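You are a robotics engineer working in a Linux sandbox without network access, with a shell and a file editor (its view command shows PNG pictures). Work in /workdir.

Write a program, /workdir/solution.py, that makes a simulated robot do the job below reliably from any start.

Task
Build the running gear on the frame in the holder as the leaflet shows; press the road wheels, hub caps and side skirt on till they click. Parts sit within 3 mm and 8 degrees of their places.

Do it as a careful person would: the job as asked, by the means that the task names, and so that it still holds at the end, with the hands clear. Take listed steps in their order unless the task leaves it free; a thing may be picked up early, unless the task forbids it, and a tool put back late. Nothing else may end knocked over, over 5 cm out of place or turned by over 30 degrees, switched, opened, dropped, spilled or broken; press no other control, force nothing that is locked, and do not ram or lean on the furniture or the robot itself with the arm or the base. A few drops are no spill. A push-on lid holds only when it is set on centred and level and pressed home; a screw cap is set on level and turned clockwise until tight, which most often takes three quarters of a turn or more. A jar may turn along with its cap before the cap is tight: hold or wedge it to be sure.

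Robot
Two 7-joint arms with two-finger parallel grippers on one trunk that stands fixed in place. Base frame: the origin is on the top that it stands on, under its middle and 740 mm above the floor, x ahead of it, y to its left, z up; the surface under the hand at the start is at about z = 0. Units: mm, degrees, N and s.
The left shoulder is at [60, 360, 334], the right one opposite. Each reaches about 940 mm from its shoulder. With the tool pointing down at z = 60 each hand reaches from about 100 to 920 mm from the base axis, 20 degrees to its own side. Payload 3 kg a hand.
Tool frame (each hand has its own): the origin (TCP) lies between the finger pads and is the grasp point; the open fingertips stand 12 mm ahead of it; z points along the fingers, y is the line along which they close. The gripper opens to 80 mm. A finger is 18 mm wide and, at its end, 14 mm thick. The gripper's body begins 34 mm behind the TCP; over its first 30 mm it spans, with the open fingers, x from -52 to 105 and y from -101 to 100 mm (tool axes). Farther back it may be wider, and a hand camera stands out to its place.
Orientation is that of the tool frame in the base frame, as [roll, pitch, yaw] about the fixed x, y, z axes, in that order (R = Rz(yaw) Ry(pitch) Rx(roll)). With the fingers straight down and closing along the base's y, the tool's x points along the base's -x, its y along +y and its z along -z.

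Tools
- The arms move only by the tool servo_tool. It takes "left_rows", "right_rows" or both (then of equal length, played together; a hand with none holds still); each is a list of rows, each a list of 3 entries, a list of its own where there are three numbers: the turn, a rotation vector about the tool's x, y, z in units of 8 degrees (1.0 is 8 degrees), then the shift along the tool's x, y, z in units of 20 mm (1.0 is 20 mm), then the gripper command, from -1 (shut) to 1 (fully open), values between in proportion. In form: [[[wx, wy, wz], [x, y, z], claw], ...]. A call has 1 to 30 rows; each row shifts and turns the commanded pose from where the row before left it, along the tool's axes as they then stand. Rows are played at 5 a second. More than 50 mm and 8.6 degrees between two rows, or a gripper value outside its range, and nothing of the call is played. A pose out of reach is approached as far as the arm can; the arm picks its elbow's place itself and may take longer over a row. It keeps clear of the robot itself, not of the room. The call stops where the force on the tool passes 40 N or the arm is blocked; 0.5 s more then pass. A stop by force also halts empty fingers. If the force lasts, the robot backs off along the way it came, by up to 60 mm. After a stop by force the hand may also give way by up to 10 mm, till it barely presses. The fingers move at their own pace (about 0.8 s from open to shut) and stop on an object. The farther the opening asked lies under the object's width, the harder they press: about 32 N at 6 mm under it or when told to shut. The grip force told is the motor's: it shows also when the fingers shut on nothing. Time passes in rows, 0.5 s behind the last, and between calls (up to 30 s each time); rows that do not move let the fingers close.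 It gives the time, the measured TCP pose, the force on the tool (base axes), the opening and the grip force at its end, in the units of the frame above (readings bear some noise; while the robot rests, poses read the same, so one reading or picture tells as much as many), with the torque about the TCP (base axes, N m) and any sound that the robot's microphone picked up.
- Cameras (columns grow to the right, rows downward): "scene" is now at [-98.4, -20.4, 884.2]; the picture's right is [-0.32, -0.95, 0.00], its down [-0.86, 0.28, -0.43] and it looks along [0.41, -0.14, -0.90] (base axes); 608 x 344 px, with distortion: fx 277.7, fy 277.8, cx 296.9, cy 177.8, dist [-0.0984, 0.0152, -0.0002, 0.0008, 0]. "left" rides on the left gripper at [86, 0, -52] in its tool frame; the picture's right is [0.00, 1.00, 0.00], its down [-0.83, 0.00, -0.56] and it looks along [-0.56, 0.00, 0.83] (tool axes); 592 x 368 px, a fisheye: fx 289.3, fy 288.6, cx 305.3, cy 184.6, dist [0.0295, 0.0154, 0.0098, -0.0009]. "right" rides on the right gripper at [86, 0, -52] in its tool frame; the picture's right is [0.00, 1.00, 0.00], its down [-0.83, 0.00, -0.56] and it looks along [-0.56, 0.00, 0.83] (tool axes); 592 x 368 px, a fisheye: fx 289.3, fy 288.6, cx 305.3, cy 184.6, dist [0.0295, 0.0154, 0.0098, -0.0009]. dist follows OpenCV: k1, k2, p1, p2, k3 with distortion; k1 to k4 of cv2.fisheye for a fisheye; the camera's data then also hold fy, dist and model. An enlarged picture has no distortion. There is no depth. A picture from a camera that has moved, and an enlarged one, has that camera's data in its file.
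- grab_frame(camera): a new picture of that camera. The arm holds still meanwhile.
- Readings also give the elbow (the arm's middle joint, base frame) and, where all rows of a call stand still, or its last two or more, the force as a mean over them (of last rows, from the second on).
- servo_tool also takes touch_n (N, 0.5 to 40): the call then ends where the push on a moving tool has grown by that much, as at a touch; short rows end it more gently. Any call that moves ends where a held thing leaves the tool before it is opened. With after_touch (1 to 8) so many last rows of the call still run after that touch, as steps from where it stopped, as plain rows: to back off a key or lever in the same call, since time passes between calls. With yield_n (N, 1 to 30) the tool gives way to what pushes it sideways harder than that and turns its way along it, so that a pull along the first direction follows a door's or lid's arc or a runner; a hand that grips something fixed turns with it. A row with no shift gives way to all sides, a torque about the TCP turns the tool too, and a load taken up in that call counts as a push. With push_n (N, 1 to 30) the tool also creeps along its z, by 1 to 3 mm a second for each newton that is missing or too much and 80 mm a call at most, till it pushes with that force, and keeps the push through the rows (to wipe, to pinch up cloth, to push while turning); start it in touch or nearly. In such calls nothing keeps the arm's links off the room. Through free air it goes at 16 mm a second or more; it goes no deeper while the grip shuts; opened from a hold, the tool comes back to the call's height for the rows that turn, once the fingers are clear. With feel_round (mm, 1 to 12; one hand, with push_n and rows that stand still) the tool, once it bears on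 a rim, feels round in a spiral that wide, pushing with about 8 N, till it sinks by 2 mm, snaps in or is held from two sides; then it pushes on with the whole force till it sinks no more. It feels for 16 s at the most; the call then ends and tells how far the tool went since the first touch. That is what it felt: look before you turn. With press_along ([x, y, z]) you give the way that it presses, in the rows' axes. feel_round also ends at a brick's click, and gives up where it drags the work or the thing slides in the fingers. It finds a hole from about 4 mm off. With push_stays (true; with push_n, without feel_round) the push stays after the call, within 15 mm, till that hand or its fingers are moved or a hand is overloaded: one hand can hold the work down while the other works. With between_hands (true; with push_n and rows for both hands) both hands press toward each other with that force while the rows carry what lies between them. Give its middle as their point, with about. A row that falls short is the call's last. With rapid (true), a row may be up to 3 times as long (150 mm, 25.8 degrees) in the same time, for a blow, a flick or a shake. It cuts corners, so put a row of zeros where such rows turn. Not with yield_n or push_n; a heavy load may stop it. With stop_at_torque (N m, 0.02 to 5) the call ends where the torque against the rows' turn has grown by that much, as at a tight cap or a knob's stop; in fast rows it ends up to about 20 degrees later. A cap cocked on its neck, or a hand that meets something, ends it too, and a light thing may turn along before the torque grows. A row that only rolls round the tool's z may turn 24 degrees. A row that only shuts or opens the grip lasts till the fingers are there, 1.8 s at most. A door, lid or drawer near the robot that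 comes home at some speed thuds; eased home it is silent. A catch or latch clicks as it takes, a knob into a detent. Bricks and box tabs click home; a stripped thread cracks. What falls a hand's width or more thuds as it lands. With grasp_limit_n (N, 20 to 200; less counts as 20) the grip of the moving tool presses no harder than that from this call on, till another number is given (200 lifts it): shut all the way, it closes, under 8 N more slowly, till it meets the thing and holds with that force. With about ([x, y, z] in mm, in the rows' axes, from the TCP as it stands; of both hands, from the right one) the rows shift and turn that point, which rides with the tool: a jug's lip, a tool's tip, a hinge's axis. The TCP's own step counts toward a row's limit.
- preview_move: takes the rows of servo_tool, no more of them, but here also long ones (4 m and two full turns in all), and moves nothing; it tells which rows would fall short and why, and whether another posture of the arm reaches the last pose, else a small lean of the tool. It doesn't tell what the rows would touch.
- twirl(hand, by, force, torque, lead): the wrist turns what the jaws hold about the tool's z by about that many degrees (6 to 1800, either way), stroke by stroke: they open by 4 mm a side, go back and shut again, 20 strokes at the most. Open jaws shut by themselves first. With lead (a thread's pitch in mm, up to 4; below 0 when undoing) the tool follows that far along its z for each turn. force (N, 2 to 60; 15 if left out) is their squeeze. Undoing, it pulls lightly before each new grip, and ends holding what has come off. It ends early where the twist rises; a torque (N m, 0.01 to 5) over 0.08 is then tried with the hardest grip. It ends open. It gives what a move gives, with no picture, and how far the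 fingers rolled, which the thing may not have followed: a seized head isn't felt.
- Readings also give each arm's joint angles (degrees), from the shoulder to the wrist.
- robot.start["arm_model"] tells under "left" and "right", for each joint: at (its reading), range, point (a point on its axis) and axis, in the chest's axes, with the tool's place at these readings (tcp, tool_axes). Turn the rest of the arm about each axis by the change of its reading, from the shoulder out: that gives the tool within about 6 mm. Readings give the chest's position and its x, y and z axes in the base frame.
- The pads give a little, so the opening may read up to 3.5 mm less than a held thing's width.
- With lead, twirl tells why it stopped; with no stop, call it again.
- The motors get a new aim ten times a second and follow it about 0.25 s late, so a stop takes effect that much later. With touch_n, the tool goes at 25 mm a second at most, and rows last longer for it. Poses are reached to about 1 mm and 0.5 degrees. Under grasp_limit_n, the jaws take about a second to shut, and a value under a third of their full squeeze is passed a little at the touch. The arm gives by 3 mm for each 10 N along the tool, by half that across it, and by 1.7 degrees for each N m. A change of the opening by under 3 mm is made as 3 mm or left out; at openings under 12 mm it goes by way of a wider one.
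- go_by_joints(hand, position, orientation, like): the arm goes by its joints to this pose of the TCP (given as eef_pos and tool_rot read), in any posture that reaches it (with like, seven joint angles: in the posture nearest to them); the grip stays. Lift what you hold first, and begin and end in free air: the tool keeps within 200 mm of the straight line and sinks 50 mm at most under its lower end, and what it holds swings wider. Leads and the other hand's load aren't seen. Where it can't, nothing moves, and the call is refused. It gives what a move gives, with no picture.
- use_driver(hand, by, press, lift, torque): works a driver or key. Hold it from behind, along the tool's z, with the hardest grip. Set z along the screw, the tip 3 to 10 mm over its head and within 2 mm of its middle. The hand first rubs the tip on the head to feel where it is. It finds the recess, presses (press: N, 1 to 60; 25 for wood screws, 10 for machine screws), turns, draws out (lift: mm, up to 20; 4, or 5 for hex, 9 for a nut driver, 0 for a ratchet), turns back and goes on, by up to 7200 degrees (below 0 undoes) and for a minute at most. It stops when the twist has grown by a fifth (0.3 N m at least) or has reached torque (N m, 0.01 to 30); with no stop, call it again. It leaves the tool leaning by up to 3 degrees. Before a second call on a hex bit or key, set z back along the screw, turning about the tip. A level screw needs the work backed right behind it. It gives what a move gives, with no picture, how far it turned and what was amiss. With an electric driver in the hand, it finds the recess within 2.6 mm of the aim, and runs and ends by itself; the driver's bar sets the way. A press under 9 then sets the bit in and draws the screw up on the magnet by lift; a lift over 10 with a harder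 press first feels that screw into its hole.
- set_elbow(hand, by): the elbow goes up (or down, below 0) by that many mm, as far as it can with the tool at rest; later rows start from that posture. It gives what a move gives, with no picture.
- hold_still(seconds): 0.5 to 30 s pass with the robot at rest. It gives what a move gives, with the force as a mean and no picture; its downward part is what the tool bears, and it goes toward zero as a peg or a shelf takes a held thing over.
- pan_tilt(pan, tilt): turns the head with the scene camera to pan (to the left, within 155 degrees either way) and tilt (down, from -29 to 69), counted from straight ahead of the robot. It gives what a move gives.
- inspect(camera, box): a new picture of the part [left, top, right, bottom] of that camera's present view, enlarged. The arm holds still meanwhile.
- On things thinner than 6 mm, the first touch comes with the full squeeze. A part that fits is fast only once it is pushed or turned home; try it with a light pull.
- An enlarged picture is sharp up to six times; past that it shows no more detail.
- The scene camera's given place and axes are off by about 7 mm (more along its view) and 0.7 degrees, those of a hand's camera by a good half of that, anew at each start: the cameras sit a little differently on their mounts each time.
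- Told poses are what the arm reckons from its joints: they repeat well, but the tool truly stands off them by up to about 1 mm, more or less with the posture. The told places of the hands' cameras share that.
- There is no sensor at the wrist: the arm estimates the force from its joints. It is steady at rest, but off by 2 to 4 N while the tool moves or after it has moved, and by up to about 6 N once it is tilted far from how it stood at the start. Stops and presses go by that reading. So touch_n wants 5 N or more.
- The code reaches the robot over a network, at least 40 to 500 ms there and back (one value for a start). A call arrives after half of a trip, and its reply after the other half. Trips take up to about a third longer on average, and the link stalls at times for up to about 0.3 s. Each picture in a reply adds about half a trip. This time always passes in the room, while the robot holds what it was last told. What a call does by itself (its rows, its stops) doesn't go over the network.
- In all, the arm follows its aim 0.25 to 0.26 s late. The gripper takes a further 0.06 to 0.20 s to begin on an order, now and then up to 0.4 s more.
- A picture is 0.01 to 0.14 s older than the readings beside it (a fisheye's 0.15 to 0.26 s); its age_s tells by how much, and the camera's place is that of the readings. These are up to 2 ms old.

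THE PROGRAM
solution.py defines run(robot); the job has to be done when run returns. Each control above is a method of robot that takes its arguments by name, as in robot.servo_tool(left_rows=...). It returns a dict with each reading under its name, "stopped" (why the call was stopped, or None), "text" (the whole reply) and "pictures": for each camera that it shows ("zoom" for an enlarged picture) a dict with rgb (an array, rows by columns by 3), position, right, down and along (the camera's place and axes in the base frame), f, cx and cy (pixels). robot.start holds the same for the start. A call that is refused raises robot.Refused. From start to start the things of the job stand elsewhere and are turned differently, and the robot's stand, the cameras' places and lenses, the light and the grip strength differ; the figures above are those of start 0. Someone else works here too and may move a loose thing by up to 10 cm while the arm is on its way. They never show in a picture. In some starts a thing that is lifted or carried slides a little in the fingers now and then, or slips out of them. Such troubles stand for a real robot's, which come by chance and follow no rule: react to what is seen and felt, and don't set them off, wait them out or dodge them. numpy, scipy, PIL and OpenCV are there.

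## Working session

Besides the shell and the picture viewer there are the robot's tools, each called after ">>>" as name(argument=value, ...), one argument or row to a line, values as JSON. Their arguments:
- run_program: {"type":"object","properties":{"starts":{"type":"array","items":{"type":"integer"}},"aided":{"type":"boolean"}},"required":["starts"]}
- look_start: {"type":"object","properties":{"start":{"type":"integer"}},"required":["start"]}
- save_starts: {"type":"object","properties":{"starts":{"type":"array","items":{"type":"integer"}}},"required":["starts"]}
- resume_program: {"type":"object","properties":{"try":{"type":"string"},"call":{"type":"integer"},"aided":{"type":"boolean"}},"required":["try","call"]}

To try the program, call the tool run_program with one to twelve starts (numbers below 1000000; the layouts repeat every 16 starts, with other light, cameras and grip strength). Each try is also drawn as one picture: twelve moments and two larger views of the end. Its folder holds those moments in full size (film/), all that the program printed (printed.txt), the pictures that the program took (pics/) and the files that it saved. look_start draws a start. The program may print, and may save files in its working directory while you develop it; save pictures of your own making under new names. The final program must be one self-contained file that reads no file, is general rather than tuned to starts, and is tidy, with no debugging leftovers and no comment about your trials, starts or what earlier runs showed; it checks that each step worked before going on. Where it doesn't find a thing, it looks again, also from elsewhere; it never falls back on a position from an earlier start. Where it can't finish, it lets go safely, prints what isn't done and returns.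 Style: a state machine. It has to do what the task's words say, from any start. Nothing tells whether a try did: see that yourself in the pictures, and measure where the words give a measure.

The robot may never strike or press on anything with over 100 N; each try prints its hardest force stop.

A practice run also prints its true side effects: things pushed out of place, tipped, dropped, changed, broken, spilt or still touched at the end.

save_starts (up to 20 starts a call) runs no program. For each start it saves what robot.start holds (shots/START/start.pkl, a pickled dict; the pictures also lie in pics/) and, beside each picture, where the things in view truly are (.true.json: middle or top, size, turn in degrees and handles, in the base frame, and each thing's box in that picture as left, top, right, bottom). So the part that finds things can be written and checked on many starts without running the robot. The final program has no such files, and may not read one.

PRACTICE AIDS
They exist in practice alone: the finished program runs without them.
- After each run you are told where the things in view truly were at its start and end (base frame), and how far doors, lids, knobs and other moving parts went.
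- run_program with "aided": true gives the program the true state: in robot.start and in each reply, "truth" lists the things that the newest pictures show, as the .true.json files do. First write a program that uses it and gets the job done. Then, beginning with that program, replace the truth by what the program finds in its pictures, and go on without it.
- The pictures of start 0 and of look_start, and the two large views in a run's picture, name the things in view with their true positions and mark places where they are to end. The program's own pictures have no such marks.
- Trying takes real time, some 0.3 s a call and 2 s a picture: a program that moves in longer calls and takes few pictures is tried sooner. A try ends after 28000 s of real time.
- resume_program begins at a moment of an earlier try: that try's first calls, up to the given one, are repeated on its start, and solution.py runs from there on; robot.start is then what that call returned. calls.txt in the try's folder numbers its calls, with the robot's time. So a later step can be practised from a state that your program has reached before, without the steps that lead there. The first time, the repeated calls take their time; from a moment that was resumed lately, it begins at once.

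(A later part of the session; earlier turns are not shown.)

```bash
cd /workdir; cat dev/src/e_table.py
```

```text
# ------------------------------------------------------------------ the table

@dataclass(eq=False)
class Seat:
    """A place on the frame.

    The part meets it with its underside at the height `entry`, and goes home with that many
    clicks under the force.
    """
    name: str
    kind: Kind
    place: np.ndarray
    entry: float
    force: float
    clicks: int
    is_filled: bool = False
    is_fast: bool = False


def seats_in_order():
    wheels = sorted(enumerate(WHEEL_PINS[::-1], 1), key=lambda item: (item[1][1] < 0, abs(item[1][1])))
    return [
        *(Seat(f'road wheel {number}', WHEEL, pose(*pin, 15), WHEEL_PIN_TOP, 25, 1)
          for number, pin in wheels),
        Seat('sprocket', SPROCKET, pose(*SPROCKET_PIN, 15), END_PIN_TOP, 8, 0),
        Seat('idler', IDLER, pose(*IDLER_PIN, 15), END_PIN_TOP, 8, 0),
        Seat('front hub cap', CAP, pose(*IDLER_PIN, 31.5), END_PIN_TOP, 16, 1),
        Seat('rear hub cap', CAP, pose(*SPROCKET_PIN, 31.5), END_PIN_TOP, 16, 1),
        Seat('track', TRACK, pose(-6, 0, 14), 42, 8, 0),
        Seat('side skirt', SKIRT, pose(20, 0, 33), POST_TOP, 25, 1),
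    ]


def shows_seated(view, frame, seat):
    kind, place = seat.kind.in_full(), composed(frame, seat.place)
    turns = None if kind.is_round else [0]
    at, support, _ = fit_thing(view, kind, place, (1.5, 1.5, 0.7, 1, 0, 0), 3, turns)
    return support > 0.55 * kind.least and apart(at, place) < 3


# Obstacles are rows (x, y, top): points with all that lies below them taken as solid.

def obstacle_of(part):
    return to_base(part.at, raised(np.vstack([part.kind.outline, np.zeros(4)]), part.top() - part.at[2]))


HOLDER = np.vstack([
    raised(rectangle(50.3, 178, 4), 8), raised(rectangle(12, 200, 5), 10),
    raised(rectangle(42.7, 170.6, 4), PLATE_TOP + 0.5),
    *(raised(circle(3, pin, 8), WHEEL_PIN_TOP) for pin in WHEEL_PINS),
    *(raised(circle(4, pin, 8), END_PIN_TOP) for pin in (IDLER_PIN, SPROCKET_PIN)),
    *(raised(circle(6, post, 16), POST_TOP) for post in POSTS),
])

TRAY_RIM = np.vstack([raised(grown(TRAY.outline, by), TRAY.height) for by in (0, -3)])

LEAFLET_FACE = np.array([(-30 + LEAFLET_LEAN * z, y, z) for y in np.linspace(-215, 215, 30)
                         for z in (*range(0, 90, 3), *range(90, LEAFLET_TOP + 10, 10))])

# The hands keep within these bounds beyond the holder and to its right, where the room has walls.
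WALLS = np.vstack([raised(segment(*ends, 15), z) for z in (40, 100, 170, 250, 400)
                   for ends in (((360, 700), (360, -650)), ((360, -650), (-300, -650)))])

HEAD_POLE = np.vstack([raised(rectangle(65, 35, 6), 40),
                       *(raised(rectangle(35, 35, 6), z) for z in (120, 250, 900))])


def robot_body(arms):
    bases = np.vstack([circle(100, arm.base) for arm in arms])
    return np.vstack([HEAD_POLE, *(raised(bases, z) for z in (60, 120, 250, 400))])


class Table:
    """What is known of the things on the table."""

    def __init__(self, frame, arms):
        self.frame, self.seats, self.robot_body = frame, seats_in_order(), robot_body(arms)
        self.leaflet, self.trays, self.loose = None, [], []

    def area(self):
        return 70, self.frame[0] + 320, self.frame[1] - 640, self.frame[1] + 600

    def floor(self, at):
        """The height of what a part lies on there."""
        def lies_on(kind, place):
            return (np.abs(to_local(place, at[:3])[:2]) < (kind.width / 2, kind.length / 2)).all()

        if lies_on(FRAME, self.frame):
            return PLATE_TOP
        return TRAY_FLOOR if any(lies_on(TRAY, tray) for tray in self.trays) else MAT_TOP

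    def is_at_frame(self, at):
        return (np.abs(to_local(self.frame, at[:3])[:2]) < (70, 200)).all()

    def wanted(self):
        return Counter(seat.kind for seat in self.seats if not seat.is_filled)

    def note(self, views, area, kinds):
        """Records the loose parts of these kinds that the views show, and returns them."""
        seen = [Part(kind, at) for kind in kinds
                for at in find(views, kind, area, self.floor, self.wanted()[kind] + 2)
                if self.may_lie(kind, at)]
        for part in seen:
            only_one = sum(seat.kind is part.kind for seat in self.seats) == 1
            self.loose = [other for other in self.loose if other in seen
                          or not (apart(other.at, part.at) < 12 or only_one and other.kind is part.kind)]
            if not (only_one and any(other.kind is part.kind for other in self.loose)):
                self.loose.append(part)
        return [part for part in seen if part in self.loose]

    def known(self):
        """All parts whose places are known, built in or loose."""
        return [Part(seat.kind, composed(self.frame, seat.place))
                for seat in self.seats if seat.is_filled] + self.loose

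    def may_lie(self, kind, at):
        """Rules out parts that are built in or closely examined, and those that the leaflet pictures."""
        if self.leaflet is not None:
            x, y, _ = to_local(self.leaflet, at[:3])
            if x > -30 and abs(y) < 270:
                return False
        return all(apart(at, part.at) > 14 for part in self.known()
                   if part.kind is kind and (part.is_examined or part not in self.loose))

    def obstacles(self, but=None):
        points = [self.robot_body, WALLS + self.frame[:3], to_base(self.frame, HOLDER)]
        points += [to_base(tray, TRAY_RIM) for tray in self.trays]
        points += [obstacle_of(part) for part in self.known() if part is not but]
        if self.leaflet is not None:
            points.append(to_base(self.leaflet, LEAFLET_FACE))
        return np.vstack(points)


# Shapes are rows (x0, x1, half width, bottom): boxes that are open toward the top.

def hand_shape(opening):
    return np.array([(-9, 9, opening / 2 + 14, -FINGERTIP), (-10.5, 10.5, opening / 2 + 26, 7),
                     (-35, 35, 93, 34), (-35, 35, 101, 44), (-105, 52, 25, 34)])


def clearance(shape, at, obstacles):
    """The room that the shape has at that pose, up to 30 mm; below 0 where it collides."""
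    reach = np.abs(shape[:, :3]).max() + 70 + 2 * abs(at[4])
    near = obstacles[(np.abs(obstacles[:, :2] - at[:2]) < reach).all(1)]
    if abs(at[4]) > 15:
        near = np.vstack([near[near[:, 2] > depth] - (0, 0, depth) for depth in (0, 12, 24)])
    x, y, z = to_local(at, near).T[..., None]
    x0, x1, half_width, bottom = shape.T
    room = np.maximum(np.maximum(x0 - x, x - x1), np.maximum(np.abs(y) - half_width, bottom - z))
    return room.min(initial=30.0)


def route(table, arm, start, goal, shape):
    """Stops from one raised pose to another: straight, or by way of a lane along the frame."""
    obstacles, z = table.obstacles(), max(min(start[2], 200), min(goal[2], 200))
    routes = [[goal]]
    for x in table.frame[0] + np.array([50, 20, -10, -35, -60]):
        leave, arrive = pose(x, start[1], z, *start[3:]), pose(x, goal[1], z, *goal[3:])
        turn = [pose(x, table.frame[1], z, *at[3:]) for at in (start, goal)]
        routes += [[leave, goal], [arrive, goal], [leave, arrive, goal], [leave, *turn, arrive, goal]]

    def legs(stops):
        return zip([start] + stops, stops)

    def room(stops):
        poses = [at for here, there in legs(stops) for at in np.linspace(
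            here, there, int(np.linalg.norm((there - here) * (1, 1, 1, 3, 0, 0)) / 15) + 2)]
        strain = max(map(arm.strain, poses)) - max(arm.strain(start), arm.strain(goal))
        return min(enough, *(clearance(shape, at, obstacles) for at in poses)) - strain / 8

    enough = min(12.0, clearance(shape, start, obstacles), clearance(shape, goal, obstacles))
    routes.sort(key=lambda stops: sum(apart(*leg) + 10 for leg in legs(stops)))
    return next((stops for stops in routes if room(stops) > enough - 0.5), None) or max(routes, key=room)


# ------------------------------------------------------------------ planning

@dataclass(frozen=True)
class Handling:
    """How a kind is held: the TCP's height over its underside and the gap that it leaves.

    A long part is held off its middle by one of the offsets, so that the camera sees an end.
    It is looked at in the fingers that far `aside` from its seat, where it stands out. One that
    doesn't click is pressed again at the spots.
    """
    height: float
    gap: float
    offsets: tuple = (0,)
    aside: float = 0
    spots: tuple = ((0, 0),)


HANDLING = {
    WHEEL: Handling(14.5, 30.8), IDLER: Handling(14.5, 27), SPROCKET: Handling(14.5, 26.8),
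    CAP: Handling(14.5, 13.9), TRACK: Handling(14.5, 52.8, (56, 48, 40, 30), aside=-120),
    SKIRT: Handling(13.5, 33, (15, 8, 25), spots=((3, 72), (3, -72))),
}
LEAST_ROOM = 2.5

# How far the hand may pitch and roll with its fingertips on the table.
PITCHES, ROLL = np.array([-32, -20, -12, 0, 12, 20, 32, 48]), 25
TIPS_BACK = 113  # a part that is let go with more tilt than this falls on its top


class Purpose(Enum):
    SEAT = auto()
    STAGE = auto()
    DRAG = auto()
    HOOK = auto()


@dataclass(eq=False)
class Plan:
    """An arm takes a part at `grip`, a pose in the part's frame, and brings it to the goal.

    The hand may lean sideways by a few degrees while it takes the part, to gain room.
    A fallen part still has the plan's tilt at the goal.
    """
    purpose: Purpose
    arm: Arm
    part: Part
    grip: np.ndarray
    lean: float
    opening: float
    room: float
    goal: np.ndarray = None
    tilt: float = 0.0

    def hand(self, at):
        return self.arm.unwound(composed(at, self.grip))

    def start(self):
        return leaning(self.hand(self.part.at), self.lean)

    def ending_at(self, place):
        """The plan that lays the part on the place, as nearly upright as the hand can tip it."""
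        kind, fallen = self.part.kind, rotation(pose(pitch=self.part.tilt))
        yaw, limits = 0, (-ROLL, ROLL)
        if kind.is_round:
            yaw, limits = self.grip[3], PITCHES[[0, -1]] - self.grip[4]
        x, _, z = fallen[:, 2] @ rotation(pose(yaw=yaw))
        pitch = np.clip(-np.degrees(np.arctan2(x, z)), *limits)
        turn = composed(pose(yaw=yaw, pitch=pitch), pose(yaw=-yaw))
        tilt = np.degrees(np.arccos(np.clip(rotation(turn)[2] @ fallen[:, 2], -1, 1)))
        if tilt > TIPS_BACK:
            turn, tilt = pose(), abs(self.part.tilt)
        middle = composed(place, turn + pose(z=kind.rise(tilt)))
        return replace(self, goal=composed(middle, pose(z=-kind.height / 2)), tilt=tilt)

    def may_end(self, obstacles):
        hand = self.hand(self.goal)
        return self.arm.may_take(hand) and clearance(hand_shape(self.opening), hand, obstacles) > 6

    def cost(self):
        start, kind, arm = self.start(), self.part.kind, self.arm
        offset = HANDLING[kind].offsets[0] * (self.purpose is Purpose.SEAT)
        tightness = 4 * max(0, 6 - self.room) - self.room / 10 + 3 * (self.opening < kind.width + 12)
        odd_grip = (abs(self.lean) + abs(np.hypot(*self.grip[:2]) - offset) / 5
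                    + (abs(self.grip[4]) + self.grip[2]) / 4)
        way = (abs(start[3] - arm.easy_yaw) / 15 + 2 * arm.is_parked
               + (apart(start, arm.base) + apart(start, self.goal)) / 60)
        strain = (arm.strain(start) + arm.strain(self.hand(self.goal))) / 2
        work_left = 5 * (self.purpose is not Purpose.SEAT) + min(self.tilt, 140) / 2
        return tightness + odd_grip + way + strain + work_left


def leaning(hand, lean):
    return hand + pose(z=abs(lean) / 4, roll=lean)


def grasps(purpose, arms, part, offsets, obstacles, pitches=(0,)):
    """The ways to take the part that leave the hand some room."""
    kind, rise = part.kind, part.kind.rise(part.tilt)
    yaws, leans = (range(0, 360, 15), [0]) if kind.is_round else ((-90, 90), (0, 4, -4))
    lowest = HANDLING[kind].height - FINGERTIP + kind.height / 2 - rise
    spare = (max(5.5, rise - 9) if kind.is_round else max(0, 2 * rise - 8)) * part.is_examined
    heights, least_room = {lowest, lowest + spare}, 0 if part.is_examined else LEAST_ROOM
    for yaw, offset, lean, pitch, height in product(yaws, offsets, leans, pitches, heights):
        tips = pose(-offset, 0, height + abs(pitch) / 9, pitch=pitch)
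        grip = composed(pose(yaw=yaw), composed(tips, pose(z=FINGERTIP)))
        hand = leaning(composed(part.at, grip), lean)
        takers = [arm for arm in arms if arm.may_take(hand)]
        for opening in kind.width + np.array([16, 10, 6]) if takers else ():
            room = clearance(hand_shape(opening), hand, obstacles)
            if room > least_room:
                yield from (Plan(purpose, arm, part, grip, lean, opening, room) for arm in takers)
            if room > 6:
                break


def seating_plans(table, arms, part, seat, obstacles):
    """Plans that bring the part straight to its seat, with the hand at its easy yaw there."""
    place = composed(table.frame, seat.place)
    for plan in grasps(Purpose.SEAT, arms, part, HANDLING[part.kind].offsets, obstacles):
        plan.goal = pose(*place[:3], plan.arm.easy_yaw - plan.grip[3]) if part.kind.is_round else place
        if abs(plan.hand(plan.goal)[3] - plan.arm.easy_yaw) < 45:
            yield plan


def free_places(table, part, shifts, turns, obstacles):
    """Poses off the frame where the part would lie clear of other things, the nearest first."""
    kind = part.kind
    shape = np.array([(-kind.width / 2, kind.width / 2, kind.length / 2, -1)])
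    changes = sorted(product(shifts, turns), key=lambda change: np.hypot(*change[0]) + abs(change[1]))
    for (x, y), turn in changes:
        at = pose(part.at[0] + x, part.at[1] + y, 0, part.at[3] + turn)
        at[2] = table.floor(at)
        if not table.is_at_frame(at) and clearance(shape, at, obstacles) > 8:
            yield at


def lane_shifts(table, part):
    """Shifts that bring a part to the lane between the robot and the frame."""
    return [table.frame[:2] - part.at[:2] + shift
            for shift in product(range(-190, -100, 20), range(-60, 61, 30))]


def table_shifts(table, part):
    """Shifts that bring a part to places all round the frame."""
    return [table.frame[:2] - part.at[:2] + shift
            for shift in product(range(-250, 280, 25), range(-525, 526, 25))]


def bench(arm, places, pitches, obstacles):
    """The first of the places, with a yaw, where the arm may hold its hand upright and at these pitches."""
    def suits(hand):
        in_reach = not arm.strain(hand) and arm.may_take(hand)
        return in_reach and clearance(hand_shape(48), hand, obstacles) > 5

    tips = [composed(pose(z=4, pitch=by), pose(z=FINGERTIP)) for by in {0, *pitches}]
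    choices = product(range(len(places)), (0, 45, -45, 90, -90, 135, -135, 180))
    for rank, turn in sorted(choices, key=lambda choice: choice[0] + abs(choice[1])):
        at = pose(*places[rank][:3], arm.easy_yaw + turn)
        if all(suits(composed(at, tip)) for tip in tips):
            return at
    return None


def fetching_plans(table, arms, part, obstacles):
    """Plans that take a small part with a pitched hand, and stand it up within easy reach."""
    roomy = np.array([(-45, 45, 45, 14), (-25, 25, 25, 1)])
    places = [at for at in free_places(table, part, table_shifts(table, part), [0], obstacles)
              if clearance(roomy, at, obstacles) > 0]
    bench_for = cache(lambda arm, *pitches: bench(arm, places, pitches, obstacles))
    for plan in grasps(Purpose.STAGE, arms, part, [0], obstacles, PITCHES):
        trial = plan.ending_at(pose())
        needed = trial.hand(trial.goal)[4]
        pitch = min(PITCHES[PITCHES * np.sign(needed) > abs(needed) - 1], key=abs, default=0)
        at = bench_for(plan.arm, pitch, PITCHES[-1] if trial.tilt > TIPS_BACK else 0)
        if at is not None:
            yield plan.ending_at(at - pose(yaw=plan.grip[3]))


def looks_at(table, arm, kind, place):
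    """Up to three poses from which the arm's camera sees the place from different sides."""
    def suits(look):
        in_reach = arm.strain(look) < 15 and arm.may_take(look)
        return in_reach and clearance(hand_shape(80), look, obstacles) > 8

    obstacles, looks = table.obstacles(), []
    for turn in (0, 60, -60, 120, -120, 180):
        over = arm.unwound(pose(*place[:2], 100 if kind.is_round else 190, arm.easy_yaw + turn))
        looks += islice(filter(suits, (composed(over, pose(x)) for x in (0, -40, 40, -80, -120))), 1)
    return sorted(looks[:3], key=lambda look: look[3])


def staging_plans(table, arms, part, seat, obstacles):
    """Plans that lay a long part down again where it can be taken as its seat needs it."""
    offsets = np.linspace(-0.3, 0.3, 7) * part.kind.length
    plans = list(grasps(Purpose.STAGE, arms, part, offsets, obstacles))
    turns = wrapped(table.frame[3] - part.at[3] + np.array([0, 25, -25, 155, -155]))
    for at in free_places(table, part, lane_shifts(table, part), turns, obstacles) if plans else ():
        onward = seating_plans(table, arms, Part(part.kind, at), seat, obstacles)
        if any(plan.room > 12 and plan.arm.winding(plan.start())[0] < 190 for plan in onward):
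            fitting = [plan for plan in (plan.ending_at(at) for plan in plans) if plan.may_end(obstacles)]
            if fitting:
                return fitting
    return []


def dragging_plans(table, arms, part, obstacles):
    """Plans that slide a flat part by two fingertips on its top to where the hand has more room."""
    def room(at):
        plans = grasps(Purpose.SEAT, arms, Part(part.kind, at), HANDLING[part.kind].offsets[:1], obstacles)
        return min(9, max((plan.room for plan in plans), default=0)) - apart(at, part.at) / 100

    shifts = [(x, 0) for x in range(-70, 70, 2)]
    skew = wrapped(table.frame[3] - part.at[3], 180)
    goal = max(free_places(table, part, shifts, [skew], obstacles), key=room, default=part.at)
    if room(part.at) > 3.5 or room(goal) < LEAST_ROOM:
        return
    for arm, yaw, x in product(arms, (0, 180), (0, -8)):
        grip = composed(pose(yaw=yaw), pose(x, 0, part.kind.height + FINGERTIP + abs(part.tilt) / 6))
        hand = composed(part.at, grip)
        hand_room = clearance(hand_shape(80), hand, obstacles)
        if arm.may_take(hand) and hand_room > LEAST_ROOM:
            yield Plan(Purpose.DRAG, arm, part, grip, 0, 80.0, hand_room, goal)


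def hooking_plans(table, arms, part, obstacles):
    """Plans that pull a track off the frame's near edge, by two fingertips in its loop."""
    x = to_local(table.frame, part.at[:3])[0]
    places = free_places(table, part, [(to - x, 0) for to in (-125, -145)], [0], obstacles)
    for place, arm, yaw in product(islice(places, int(-70 < x < -30)), arms, (0, 180)):
        hand = pose(part.at[0] - 4, part.at[1], 10 + FINGERTIP, part.at[3] + yaw)
        grip, goal = composed(inverted(part.at), hand), pose(*place[:2], *part.at[2:])
        plan = Plan(Purpose.HOOK, arm, part, grip, 0, 80.0, 6, goal)
        if arm.may_take(hand) and plan.may_end(obstacles):
            yield plan


def plans_for(table, arms, seat, cost=Plan.cost):
    """Plans toward filling the seat, the best first."""
    def best(plans):
        ranked = sorted(plans, key=cost)
        by_other_arm = [plan for plan in ranked[3:] if plan.arm is not ranked[0].arm]
        return ranked[:3] + by_other_arm[:3] + ranked[3:99:8]

    parts = [(part, table.obstacles(but=part)) for part in table.loose if part.kind is seat.kind]
    direct = []
    for part, obstacles in parts:
        plans = [] if part.tilt else list(seating_plans(table, arms, part, seat, obstacles))
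        if part.kind.is_round and all(plan.arm.strain(plan.start()) for plan in plans):
            plans += fetching_plans(table, arms, part, obstacles)
        direct += plans
    yield from best(direct)
    for part, obstacles in parts:
        if part.kind.is_round:
            yield from best(fetching_plans(table, arms, part, obstacles))
            continue
        if part.kind is SKIRT and abs(part.tilt) < 40 and part.at[2] < PLATE_TOP + 5:
            yield from best(dragging_plans(table, arms, part, obstacles))
        hooks = hooking_plans(table, arms, part, obstacles) if part.kind is TRACK else []
        yield from best([*hooks, *staging_plans(table, arms, part, seat, obstacles)])
```

```bash
cd /workdir; cat dev/src/f_job.py
```

```text
# ------------------------------------------------------------------ the job

class State(Enum):
    SURVEY = auto()
    CALIBRATE = auto()
    SEARCH = auto()
    SWEEP = auto()
    HUNT = auto()
    EXAMINE = auto()
    CHOOSE = auto()
    APPROACH = auto()
    DRAG = auto()
    HOOK = auto()
    GRASP = auto()
    CARRY = auto()
    ALIGN = auto()
    TURN_OVER = auto()
    INSERT = auto()
    PRESS = auto()
    RELEASE = auto()
    CHECK = auto()
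    TAMP = auto()
    SET_DOWN = auto()
    RECOVER = auto()
    INSPECT = auto()
    WITHDRAW = auto()
    END = auto()


# How often a state may be entered for one seat before the job is given up.
PATIENCE = {
    State.SURVEY: 3, State.CALIBRATE: 3, State.SEARCH: 5, State.SWEEP: 2, State.EXAMINE: 25,
    State.CHOOSE: 45, State.APPROACH: 25, State.ALIGN: 25, State.TURN_OVER: 4, State.TAMP: 3,
}
USUAL_PATIENCE = 12

HEAD_AIMS = [(0, 62), (20, 62), (-20, 62)]
CARRY_HEIGHT, LOOK_HEIGHT = 75.0, 150.0
HANDOVER = pose(400, 0, 300)


class Job:
    """The state machine. Each state is a method that returns the next state."""

    def __init__(self, robot):
        self.robot, self.arms = robot, [Arm(robot, 'left'), Arm(robot, 'right')]
        self.table, self.visits = None, Counter()
        self.head_picture, self.frame_picture = None, None
        self.head_mount, self.head_cast = np.zeros(6), np.zeros(2)
        self.earlier_views = []  # the table as the head saw it before the present part was moved
        self.suspects = []       # places where a lost part may lie
        self.plan = None         # what is being done for the present seat
        self.tried = []          # the poses at which a hand has tried to take a part for this seat
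        self.fresh = []          # the parts that the working hand has just seen
        self.held = None         # the held part's pose in the hand's frame
        self.clicks_before = 0   # the clicks that the working arm had made before this part went on

    @property
    def seat(self):
        return next((seat for seat in self.table.seats if not seat.is_filled), None)

    @property
    def arm(self):
        return self.plan.arm

    def run(self):
        state = State.SURVEY
        while state is not State.END:
            self.visits[state] += 1
            if self.visits[state] > PATIENCE.get(state, USUAL_PATIENCE):
                state = State.WITHDRAW
            try:
                state = getattr(self, state.name.lower())()
            except (self.robot.Refused, ValueError, cv2.error) as fault:
                print(f'The step {state.name} broke off: {fault}')
                state = State.END if state is State.WITHDRAW else State.RECOVER
        self.report()

    def report(self):
        undone = [seat.name + (' (no click heard)' if seat.is_filled else '')
                  for seat in (self.table.seats if self.table else seats_in_order())
                  if not (seat.is_filled and seat.is_fast)]
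        print('Not done: ' + ', '.join(undone) if undone else 'The running gear is complete.')

    # ---- moves and looks that several states share

    def shape(self, arm):
        """The hand's shape, with that of the part that it holds."""
        shape = hand_shape(arm.opening)
        if self.held is not None and arm is self.arm:
            kind, (x, _, z) = self.plan.part.kind, self.held[:3]
            shape = np.vstack([shape, (x - kind.length / 2, x + kind.length / 2, kind.width / 2, z)])
        return shape

    def way(self, arm, goal, height):
        """Stops that lead up to at least that height, across with an upright hand, and down to the goal."""
        start, over = (at_height(at, max(at[2], height)) for at in (arm.aim, arm.unwound(goal)))
        leave, arrive = (at if arm.strain(pose(*at[:4])) else pose(*at[:4]) for at in (start, over))
        across = route(self.table, arm, leave, arrive, self.shape(arm)) if self.table else []
        return [start, leave, *across, over, at_height(over, goal[2])]

    def hub(self, arm):
        """A pose in free air over the frame, from which the arm may move by its joints."""
        return pose(self.table.frame[0] - 20, self.table.frame[1], 170, arm.easy_yaw)

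    def park(self, arm):
        if not arm.is_parked:
            if self.table:
                arm.go(*self.way(arm, self.hub(arm), CARRY_HEIGHT), rest=0)
            rest = arm.rest_pose
            arm.is_parked = arm.swing_to(rest) or arm.go(*self.way(arm, rest, rest[2]))

    def untwist(self, arm):
        """Work near its own base winds an arm's shoulder up; this brings the elbow back on top."""
        if arm.is_twisted:
            arm.go(*self.way(arm, self.hub(arm), CARRY_HEIGHT + 25), rest=0)
            arm.swing_to(self.hub(arm))

    def take_turn(self, arm):
        """Gets the other arm out of this one's way."""
        for other in self.arms:
            if other is not arm:
                self.park(other)

    def travel(self, arm, goal, height=CARRY_HEIGHT, **options):
        self.take_turn(arm)
        arm.is_parked = False
        if apart(goal, arm.aim) > 100:
            self.untwist(arm)
        return arm.go(*self.way(arm, goal, height), **options)

    def head_zoom(self, middle, half_x, half_y):
        """An enlarged picture of that part of the table from the head camera."""
        wide = View(self.head_picture)
        corners = wide.project(middle + np.array(list(product((-half_x, half_x), (-half_y, half_y), [0]))))
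        box = np.r_[np.maximum(corners.min(0), 0), np.minimum(corners.max(0), wide.size)]
        return self.robot.inspect(camera='scene', box=box.astype(int).tolist())['pictures']['zoom']

    def look_round(self, arm, place, reach):
        """Notes the loose parts that the hand's camera shows within reach of the place."""
        area = np.repeat(place[:2], 2) + reach * np.array([-1, 1, -1, 1])
        kinds = [kind for kind in self.table.wanted() if kind.is_round or kind is self.seat.kind]
        self.fresh = self.table.note([arm.view()], area, kinds)

    def just_saw(self, kind):
        return any(part.kind is kind for part in self.fresh)

    def holds_anything(self):
        return self.held is not None and self.arm.gap > 2

    def still_holds(self):
        """Tells whether the fingers hold the part, and squarely unless it has fallen."""
        part, gap = self.plan.part, self.arm.gap
        return gap > 2 if part.tilt else abs(gap - HANDLING[part.kind].gap) < 2.5

    def seat_pose(self):
        """The seat's pose as the working arm reckons it."""
        return composed(self.arm.frame, self.seat.place)

    def hand_for(self, at, lift=0.0):
        """The hand's pose that brings the held part upright to a pose, or that far above it."""
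        return self.arm.unwound(composed(at + pose(z=lift), inverted(self.held)))

    def hand_over_seat(self, lift):
        place = self.seat_pose()
        if self.seat.kind.is_round:
            place[3] = self.arm.aim[3] + self.held[3]
        return self.hand_for(place, lift)

    def underside(self):
        return composed(self.arm.at, self.held)[2]

    def see_held(self, view):
        """Measures the part's pose in the fingers, where it may have slid or tipped."""
        arm, kind = self.arm, self.plan.part.kind.in_full()

        def in_hand(values):
            return composed(values * (1, 1, 1, 0, 1, 0), pose(yaw=values[3]))

        guess, spread = pose(*self.held[:4]), (5, 2, 1.5, 3, 1.5 if kind.is_round else 6, 0)
        fits = [fit_thing(view, kind, guess + pose(pitch=pitch), spread, span,
                          None if kind.is_round else [0], lambda values: composed(arm.at, in_hand(values)))
                for pitch, span in ((0, 3), (0, 10), (6, 5), (-6, 5))]
        values, support, _ = max(fits, key=lambda fit: fit[1] - abs(fit[0][4]) / 100)
        if kind.is_round:
            values[3] = guess[3]
        if support > 0.45:
            self.held = in_hand(values)
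        return support > 0.45

    def head_view(self):
        """The frame as the head sees it, with both hands out of the way."""
        for arm in self.arms:
            self.park(arm)
        return View(self.head_zoom(self.table.frame[:3], 90, 200), self.head_mount, self.head_cast)

    def table_views(self):
        """The whole table as the head sees it, with both hands out of the way."""
        for arm in self.arms:
            self.park(arm)
        return [View(self.head_zoom(np.array([360, self.table.frame[1] + y, 0]), 280, 250),
                     self.head_mount, self.head_cast) for y in (350, 0, -350)]

    # ---- the states

    def survey(self):
        """Finds the frame and the leaflet with the head camera."""
        for arm in self.arms:
            arm.rise_to(max(arm.aim[2], 350), rest=0)
            self.park(arm)
        pan, tilt = HEAD_AIMS[self.visits[State.SURVEY] - 1]
        self.robot.pan_tilt(pan=pan, tilt=tilt)
        self.head_picture = self.robot.grab_frame(camera='scene')['pictures']['scene']
        for place in likely_places(View(self.head_picture), FRAME, (150, 700, -500, 500), 0, 3):
            self.frame_picture = self.head_zoom(place[:3] + (40, 0, 0), 200, 360)
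            view = View(self.frame_picture)
            frame, support, _ = fit_thing(view, FRAME, place, (30, 30, 15, 5, 0, 0), 12)
            if support > 0.6:
                self.head_cast = colour_cast(view, frame)
                self.table = Table(at_height(frame, 0), self.arms)
                self.find_leaflet(View(self.frame_picture, cast=self.head_cast))
                return State.CALIBRATE
        return State.SURVEY

    def find_leaflet(self, view):
        x, y = self.table.frame[:2]
        found = find([view], LEAFLET, (x + 60, x + 330, y - 380, y + 380), lambda at: 0, 2)
        self.table.leaflet = found[0] if found else self.table.leaflet

    def calibrate(self):
        """Measures the bare frame with each hand's camera, and all cameras by the frame."""
        for arm in self.arms:
            if arm.frame is not None:
                continue
            pictures, arm.opening = [], 80.0
            for x, y, z, turn in ((10, 0, 150, 0), (-11, 100, 90, 1), (-11, -70, 90, 1)):
                place = pose(*(self.table.frame[:2] + (x, y * arm.side)), z, turn * arm.easy_yaw)
                self.travel(arm, place, rest=2)
                pictures.append(arm.picture())
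            frame, mount, cast, support = calibrate(
                pictures, self.table.frame, (30, 30, 0.5, 3, 0, 0), (5, 5, 8, 0.5, 0.5, 0.5))
            if support < 0.8:
                return State.SURVEY
            arm.frame, arm.mount, arm.cast = frame, mount, cast
        self.table.frame = np.mean([arm.frame for arm in self.arms], 0)
        _, self.head_mount, self.head_cast, _ = calibrate(
            [self.frame_picture], self.table.frame, np.zeros(6), (5, 5, 8, 0.7, 0.7, 0.7))
        self.find_leaflet(View(self.frame_picture, self.head_mount, self.head_cast))
        return State.SEARCH

    def search(self):
        """Finds the trays and all loose parts with the head camera."""
        table, views = self.table, self.table_views()
        self.earlier_views = self.earlier_views or views
        table.trays = find(views, TRAY, table.area(), lambda at: MAT_TOP, 2) or table.trays
        table.loose, self.fresh = [part for part in table.loose if part.is_examined], []
        table.note(views, table.area(), table.wanted())
        if self.visits[State.SEARCH] == 3:
            return State.HUNT
        return State.CHOOSE if any(part.kind is self.seat.kind for part in table.loose) else State.SWEEP

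    def sweep(self):
        """Looks over the table with the hands' cameras for a part that the head doesn't see."""
        for arm in self.arms:
            for x, y in ((-60, 40), (-30, 250), (60, 420)):
                place = pose(self.table.frame[0] + x, self.table.frame[1] + y * arm.side, 200)
                for yaw in (arm.easy_yaw, 2 * arm.easy_yaw):
                    if arm.may_take(place + pose(yaw=yaw)):
                        self.travel(arm, place + pose(yaw=yaw), 200, rest=2)
                        self.look_round(arm, place, 300)
                    if self.just_saw(self.seat.kind):
                        return State.CHOOSE
        return State.HUNT

    def hunt(self):
        """Looks for a part that has fallen, by what has changed on the table."""
        table, kind = self.table, self.seat.kind
        balls = [(part.at[:3] + (0, 0, z), kind.width / 2 + 5)
                 for part in table.known() if part.kind is kind for z in (0, kind.height)]
        change = Change(self.table_views(), self.earlier_views, balls)
        self.suspects = [lowered(change, kind, place, table.floor(place))
                         for place in likely_places(change, FALLEN[kind], table.area(), MAT_TOP, 3)]
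        if self.plan and self.plan.part.kind is kind:
            self.suspects.append(self.plan.part.at * (1, 1, 1, 1, 0, 0))
        return State.EXAMINE

    def examine(self):
        """Looks at a suspect place from several sides, to see whether and how the part lies there."""
        if not self.suspects:
            return State.SEARCH
        table, kind, place = self.table, self.seat.kind, self.suspects.pop(0)
        arm, looks = max(((arm, looks_at(table, arm, kind, place)) for arm in self.arms),
                         key=lambda choice: (len(choice[1]), -apart(place, choice[0].base)))
        arm.opening, self.fresh, views = 80.0, [], []
        for look in looks:
            self.travel(arm, look, look[2], rest=2)
            middle = to_local(arm.at, place[:3] + (0, 0, kind.height / 2))
            views.append(arm.close_view(middle, (200, 150)) if kind.is_round else arm.view())
        part = find_fallen(views, kind, place, View(self.head_picture)) if len(views) > 1 else None
        if part is None or any(np.linalg.norm((part.at - other.at)[:3]) < 6 for other in table.known()
                               if other.kind.is_round == kind.is_round):
            return State.EXAMINE
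        table.loose.append(part)
        return State.CHOOSE

    def look_pose(self, plan):
        height = CARRY_HEIGHT if plan.part.kind.is_round else LOOK_HEIGHT
        return at_height(plan.hand(plan.part.at), max(height, plan.part.top() + 40))

    def is_over(self, plan):
        """Tells whether the hand stands over the plan's part and has just seen it."""
        look, hand = self.look_pose(plan), plan.arm.aim
        return plan.part in self.fresh and apart(look, hand) < 40 and abs(look[3] - hand[3]) < 35

    def cost(self, plan):
        """A fallen part comes first, a plan under way is kept, and a grip that failed is changed."""
        start = plan.start()
        repeats = sum(arm is plan.arm and (np.abs(start - at) < (20, 20, 20, 25, 10, 10)).all()
                      for arm, at in self.tried)
        is_stray = plan.part.is_examined or self.table.is_at_frame(plan.part.at)
        return plan.cost() - 8 * self.is_over(plan) - 100 * is_stray + 10 * repeats

    def lies_on_seat(self, part):
        """Tells whether a loose part has come to lie on the present seat, and only needs pressing."""
        fits = self.plan is not None and part.kind is self.seat.kind and not part.tilt
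        return fits and apart(part.at, self.seat_pose()) < 4

    def choose(self):
        """Picks a part, an arm and a grip for the next seat."""
        if self.seat is None:
            return State.INSPECT
        placed = next(filter(self.lies_on_seat, self.table.loose), None)
        if placed:
            self.table.loose.remove(placed)
            return State.TAMP
        if self.plan and not self.fresh:
            self.untwist(self.arm)
        for plan in plans_for(self.table, self.arms, self.seat, self.cost):
            arm, look = plan.arm, self.look_pose(plan)
            self.take_turn(arm)
            end = plan.hand(plan.goal)
            stops = [*self.way(arm, look, look[2]), plan.start(), look, at_height(end, look[2]), end]
            if arm.reaches(*stops):
                self.plan = plan
                return self.taking_state() if self.is_over(plan) else State.APPROACH
        return State.SEARCH

    def taking_state(self):
        return {Purpose.DRAG: State.DRAG, Purpose.HOOK: State.HOOK}.get(self.plan.purpose, State.GRASP)

    def approach(self):
        """Goes over the part and looks where it lies now."""
        plan, look = self.plan, self.look_pose(self.plan)
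        self.arm.opening = plan.opening
        arrived = self.travel(self.arm, look, look[2], rest=2)
        if plan.part.is_examined:
            return self.taking_state()
        self.table.loose.remove(plan.part)
        self.look_round(self.arm, plan.part.at, 130 if plan.part.kind.is_round else 260)
        if not (arrived and self.just_saw(plan.part.kind)):
            self.tried.append((self.arm, plan.start()))
        return State.CHOOSE

    def come_down(self, hand, top):
        """Goes to just above a part's top and then feels its way down to the pose."""
        arm = self.arm
        above = at_height(hand, top + FINGERTIP + 5)
        arm.opening, self.fresh = self.plan.opening, []
        arrived = arm.go(at_height(hand, arm.aim[2]), at_height(above, above[2] + 15), rest=0)
        if arrived and not arm.touches_twice(above[2], pace=5):
            arm.settle(above, (0.5, 0.5, 3, 1, 1, 1))
            touched = arm.touches_twice(hand[2] + max(0.0, arm.aim[2] - arm.at[2]))
            if not touched and arm.at[2] > hand[2] + 1.5:
                arm.touch_down(arm.aim[2] - (arm.at[2] - hand[2]))

    def leave_slid(self):
        """Draws back from a part that should now lie flat at the goal; the next approach checks that."""
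        part, goal = self.plan.part, self.plan.goal
        part.at, part.tilt, part.is_examined = pose(*goal[:2], MAT_TOP, goal[3]), 0.0, False
        self.arm.rise_to(CARRY_HEIGHT, rest=0)
        return State.CHOOSE

    def drag(self):
        """Slides the skirt along under two fingertips."""
        arm, plan = self.arm, self.plan
        start, end = plan.start(), plan.hand(plan.goal)
        self.come_down(start - pose(z=5), plan.part.top())
        if abs(arm.at[2] - start[2]) < 3 + 2 * plan.part.is_examined:
            arm.press(8, at_height(arm.aim + 1.05 * (end - start), arm.aim[2]), rest=1)
        return self.leave_slid()

    def hook(self):
        """Pulls the track along by two fingertips in its loop."""
        arm, plan = self.arm, self.plan
        self.tried.append((arm, plan.start()))
        self.come_down(plan.start(), plan.part.top())
        arm.rise_to(arm.at[2] + 1, rest=0)
        arm.go(at_height(plan.hand(plan.goal), arm.aim[2]), pace=4, touch_n=15)
        return self.leave_slid()

    def grasp(self):
        """Takes the part, and checks by the fingers' gap that it is held."""
        arm, part, start = self.arm, self.plan.part, self.plan.start()
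        self.tried.append((arm, start))
        self.come_down(start, part.top())
        if arm.at[2] > start[2] + (4 if part.is_examined else 2.5):
            return State.RECOVER
        arm.grip(0)
        if not self.still_holds():
            return State.RECOVER
        self.table.loose.remove(part)
        self.held = inverted(self.plan.grip + pose(z=arm.at[2] - start[2] + abs(self.plan.lean) / 4))
        return State.CARRY

    def carry(self):
        """Brings the held part to above its goal, and checks that it is still held."""
        arm, plan, kind = self.arm, self.plan, self.plan.part.kind
        height = CARRY_HEIGHT + (25 if plan.part.is_examined else 0 if kind.is_round else 8)
        end = at_height(plan.hand(plan.goal), height)
        if plan.purpose is Purpose.SEAT and kind.is_round:
            end[2:4] = self.seat.entry + 10 - self.held[2], self.roomiest_yaw(plan.hand(plan.goal))
        elif plan.purpose is Purpose.SEAT:
            end[0] += HANDLING[kind].aside
        arrived = self.travel(arm, end, height, rest=2)
        if not self.still_holds():
            return State.RECOVER
        return State.ALIGN if arrived and plan.purpose is Purpose.SEAT else State.SET_DOWN

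    def roomiest_yaw(self, hand):
        """A yaw near the hand's at which its fingers clear the parts beside the seat."""
        shape, obstacles = hand_shape(self.seat.kind.width + 8), self.table.obstacles()
        above_plate = obstacles[(obstacles[:, 2] > 20) & (np.hypot(*(obstacles[:, :2] - hand[:2]).T) > 17)]
        return hand[3] + max((0, 8, -8, 16, -16), key=lambda turn: min(
            4, clearance(shape, hand + pose(yaw=turn), above_plate)))

    def align(self):
        """Brings the held part over its seat, by where it is seen to sit in the fingers."""
        arm, seat = self.arm, self.seat
        view = arm.close_view() if seat.kind.is_round else arm.view()
        if not self.see_held(view) or np.abs(self.held[4:]).max() > 10:
            return State.SET_DOWN
        if seat.kind is SKIRT and not shows_print(view, composed(arm.at, self.held)):
            return State.TURN_OVER
        hover = self.hand_over_seat(seat.entry + 2 - seat.place[2])
        if not seat.kind.is_round:
            arm.go(at_height(hover, arm.aim[2]), hover + pose(z=15), pace=20, rest=0)
        arm.go(at_height(hover, arm.aim[2]), hover, pace=5, rest=0)
        arm.settle(hover, (0.25, 0.25, 1.2, 2 if seat.kind.is_round else 0.1, 0.5, 0.5))
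        return State.INSERT if self.still_holds() else State.RECOVER

    def turn_over(self):
        """Passes a skirt that is upside down to the other hand, which takes it from the other face."""
        giver, taker = self.arm, next(arm for arm in self.arms if arm is not self.arm)
        (x, _, z, yaw), handling = self.held[:4], HANDLING[SKIRT]
        beside = 35 if x > 35 else -35
        offer = HANDOVER + pose(roll=-90 * giver.side)
        take = composed(offer, pose(beside, 0, z + SKIRT.height - handling.height, roll=180))
        self.travel(giver, HANDOVER, HANDOVER[2], rest=0)
        taker.opening, taker.is_parked = SKIRT.width + 24, False
        is_offered = giver.go(offer, swing=6) and self.still_holds()
        if is_offered and taker.go(*(composed(take, pose(z=back)) for back in (150, 40)), swing=6, rest=0):
            taker.go(take, pace=5, touch_n=15)
            taker.settle(take, (2, 0.7, 0.7, 1, 1, 1))
            taker.grip(0)
        if abs(taker.gap - handling.gap) < 2.5:
            self.held = pose(x - beside, 0, -handling.height, -yaw)
            self.plan = replace(self.plan, arm=taker, grip=inverted(self.held))
        idle = giver if self.arm is taker else taker
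        idle.grip(SKIRT.width + 24)
        idle.go(composed(idle.aim, pose(z=60)), pace=15, rest=0)
        idle.is_parked = idle.go(idle.rest_pose, swing=6, rest=0)
        self.arm.go(HANDOVER, swing=6, rest=0)
        return State.CARRY

    def insert(self):
        """Lowers the part onto its pins, and feels for them if it bears on top."""
        arm, seat = self.arm, self.seat
        self.clicks_before = arm.clicks
        arm.touch_down(self.hand_over_seat(0)[2], force=9, pace=2)
        if self.underside() > seat.place[2] + 3.2:
            arm.press(10, feel_round=3)
        if not self.still_holds():
            return State.RECOVER
        if self.underside() < seat.place[2] + 3.2 or arm.clicks > self.clicks_before:
            return State.PRESS
        arm.rise_to(seat.entry + 12 - self.held[2], pace=10, rest=0)
        return State.CARRY if self.visits[State.INSERT] % 3 else State.SET_DOWN

    def press(self):
        """Presses the part home."""
        self.arm.press(self.seat.force)
        return State.RELEASE

    def let_go(self, height):
        self.arm.grip(self.plan.part.kind.width + 8)
        self.held = None
        self.arm.go(at_height(self.arm.aim, self.arm.aim[2] + 25), pace=12, rest=0)
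        self.arm.rise_to(height, rest=2)

    def release(self):
        """Leaves the part on its seat."""
        self.let_go(CARRY_HEIGHT + 10)
        return State.CHECK

    def check(self):
        """Looks whether the part is on its seat; one that should click has to have been heard to."""
        arm, seat = self.arm, self.seat
        if not (seat.kind.is_round and shows_seated(arm.view(), arm.frame, seat)
                or shows_seated(self.head_view(), self.table.frame, seat)):
            return State.RECOVER
        seat.is_fast = arm.clicks - self.clicks_before >= seat.clicks
        if not seat.is_fast and self.visits[State.TAMP] < 2:
            return State.TAMP
        seat.is_filled = True
        if seat.kind is TRACK:
            self.earlier_views = self.table_views()
        self.visits, self.tried = Counter(), []
        return State.CHOOSE

    def tamp(self):
        """Presses a part that hasn't clicked with the shut fingertips."""
        arm, seat, place = self.arm, self.seat, self.seat_pose()
        arm.grip(0)
        for x, y in HANDLING[seat.kind].spots:
            spot = pose(*to_base(place, (x, y, seat.kind.height + FINGERTIP)), arm.easy_yaw)
            self.travel(arm, spot + pose(z=9), rest=0)
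            arm.touch_down(spot[2] - 3)
            arm.press(seat.force)
        arm.rise_to(CARRY_HEIGHT, rest=0)
        arm.opening = seat.kind.width + 16
        arm.rise_to(CARRY_HEIGHT + 10, rest=2)
        return State.CHECK

    def set_down(self):
        """Lays the held part down: where the plan wants it, where it lay, or on a free place."""
        arm, plan, table = self.arm, self.plan, self.table
        part, obstacles = plan.part, table.obstacles()
        places = [plan.goal] if plan.purpose is Purpose.STAGE else []
        places += [] if table.is_at_frame(part.at) else [part.at]
        places += free_places(table, part, lane_shifts(table, part), [0, 90, -90, 180], obstacles)
        opening = part.kind.width + 8
        for at in [*places, part.at]:
            hand = self.hand_for(at)
            in_reach = arm.may_take(hand) and arm.strain(hand) < arm.strain(plan.start()) + 5
            if in_reach and clearance(hand_shape(opening), hand, obstacles) > (0 if at is plan.goal else 5):
                break
        arrived = self.travel(arm, hand + pose(z=15), CARRY_HEIGHT + 25, rest=0)
        if not self.holds_anything():
            return State.RECOVER
        if not (arm.touch_down(hand[2] - 12, force=6) and self.underside() < at[2] + 18 or arrived):
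            return State.SET_DOWN
        arm.rise_to(arm.at[2], rest=0)
        lies_as_planned = plan.purpose is Purpose.STAGE and not part.tilt and self.still_holds()
        self.let_go(CARRY_HEIGHT)
        plan.part = Part(part.kind, at)
        if not lies_as_planned:
            return State.HUNT
        table.loose.append(plan.part)
        return State.CHOOSE

    def recover(self):
        """Opens, draws back and looks afresh, after a miss, a knock or a slip."""
        if self.plan is None or self.seat is None:
            return State.WITHDRAW
        arm, part = self.arm, self.plan.part
        if self.holds_anything():
            return State.SET_DOWN
        self.held, was_missed = None, part in self.table.loose
        if was_missed:
            self.table.loose.remove(part)
        arm.grip(max(self.plan.opening, min(arm.gap + 6, 80)))
        arm.rise_to(max(arm.aim[2], LOOK_HEIGHT), rest=2)
        if was_missed and not part.is_examined:
            self.look_round(arm, arm.at, 260)
            if self.just_saw(part.kind):
                return State.CHOOSE
        return State.HUNT

    def inspect(self):
        """Looks the finished work over; the caps and the skirt hide some of it."""
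        view = self.head_view()
        for seat in self.table.seats:
            if seat.kind not in (IDLER, SPROCKET, TRACK):
                seat.is_filled = shows_seated(view, self.table.frame, seat)
        return State.WITHDRAW

    def withdraw(self):
        """Lays down what is still held, and takes both hands clear."""
        for _ in range(3):
            if self.holds_anything():
                self.set_down()
        for arm in self.arms:
            self.park(arm)
        return State.END


def run(robot):
    Job(robot).run()
```

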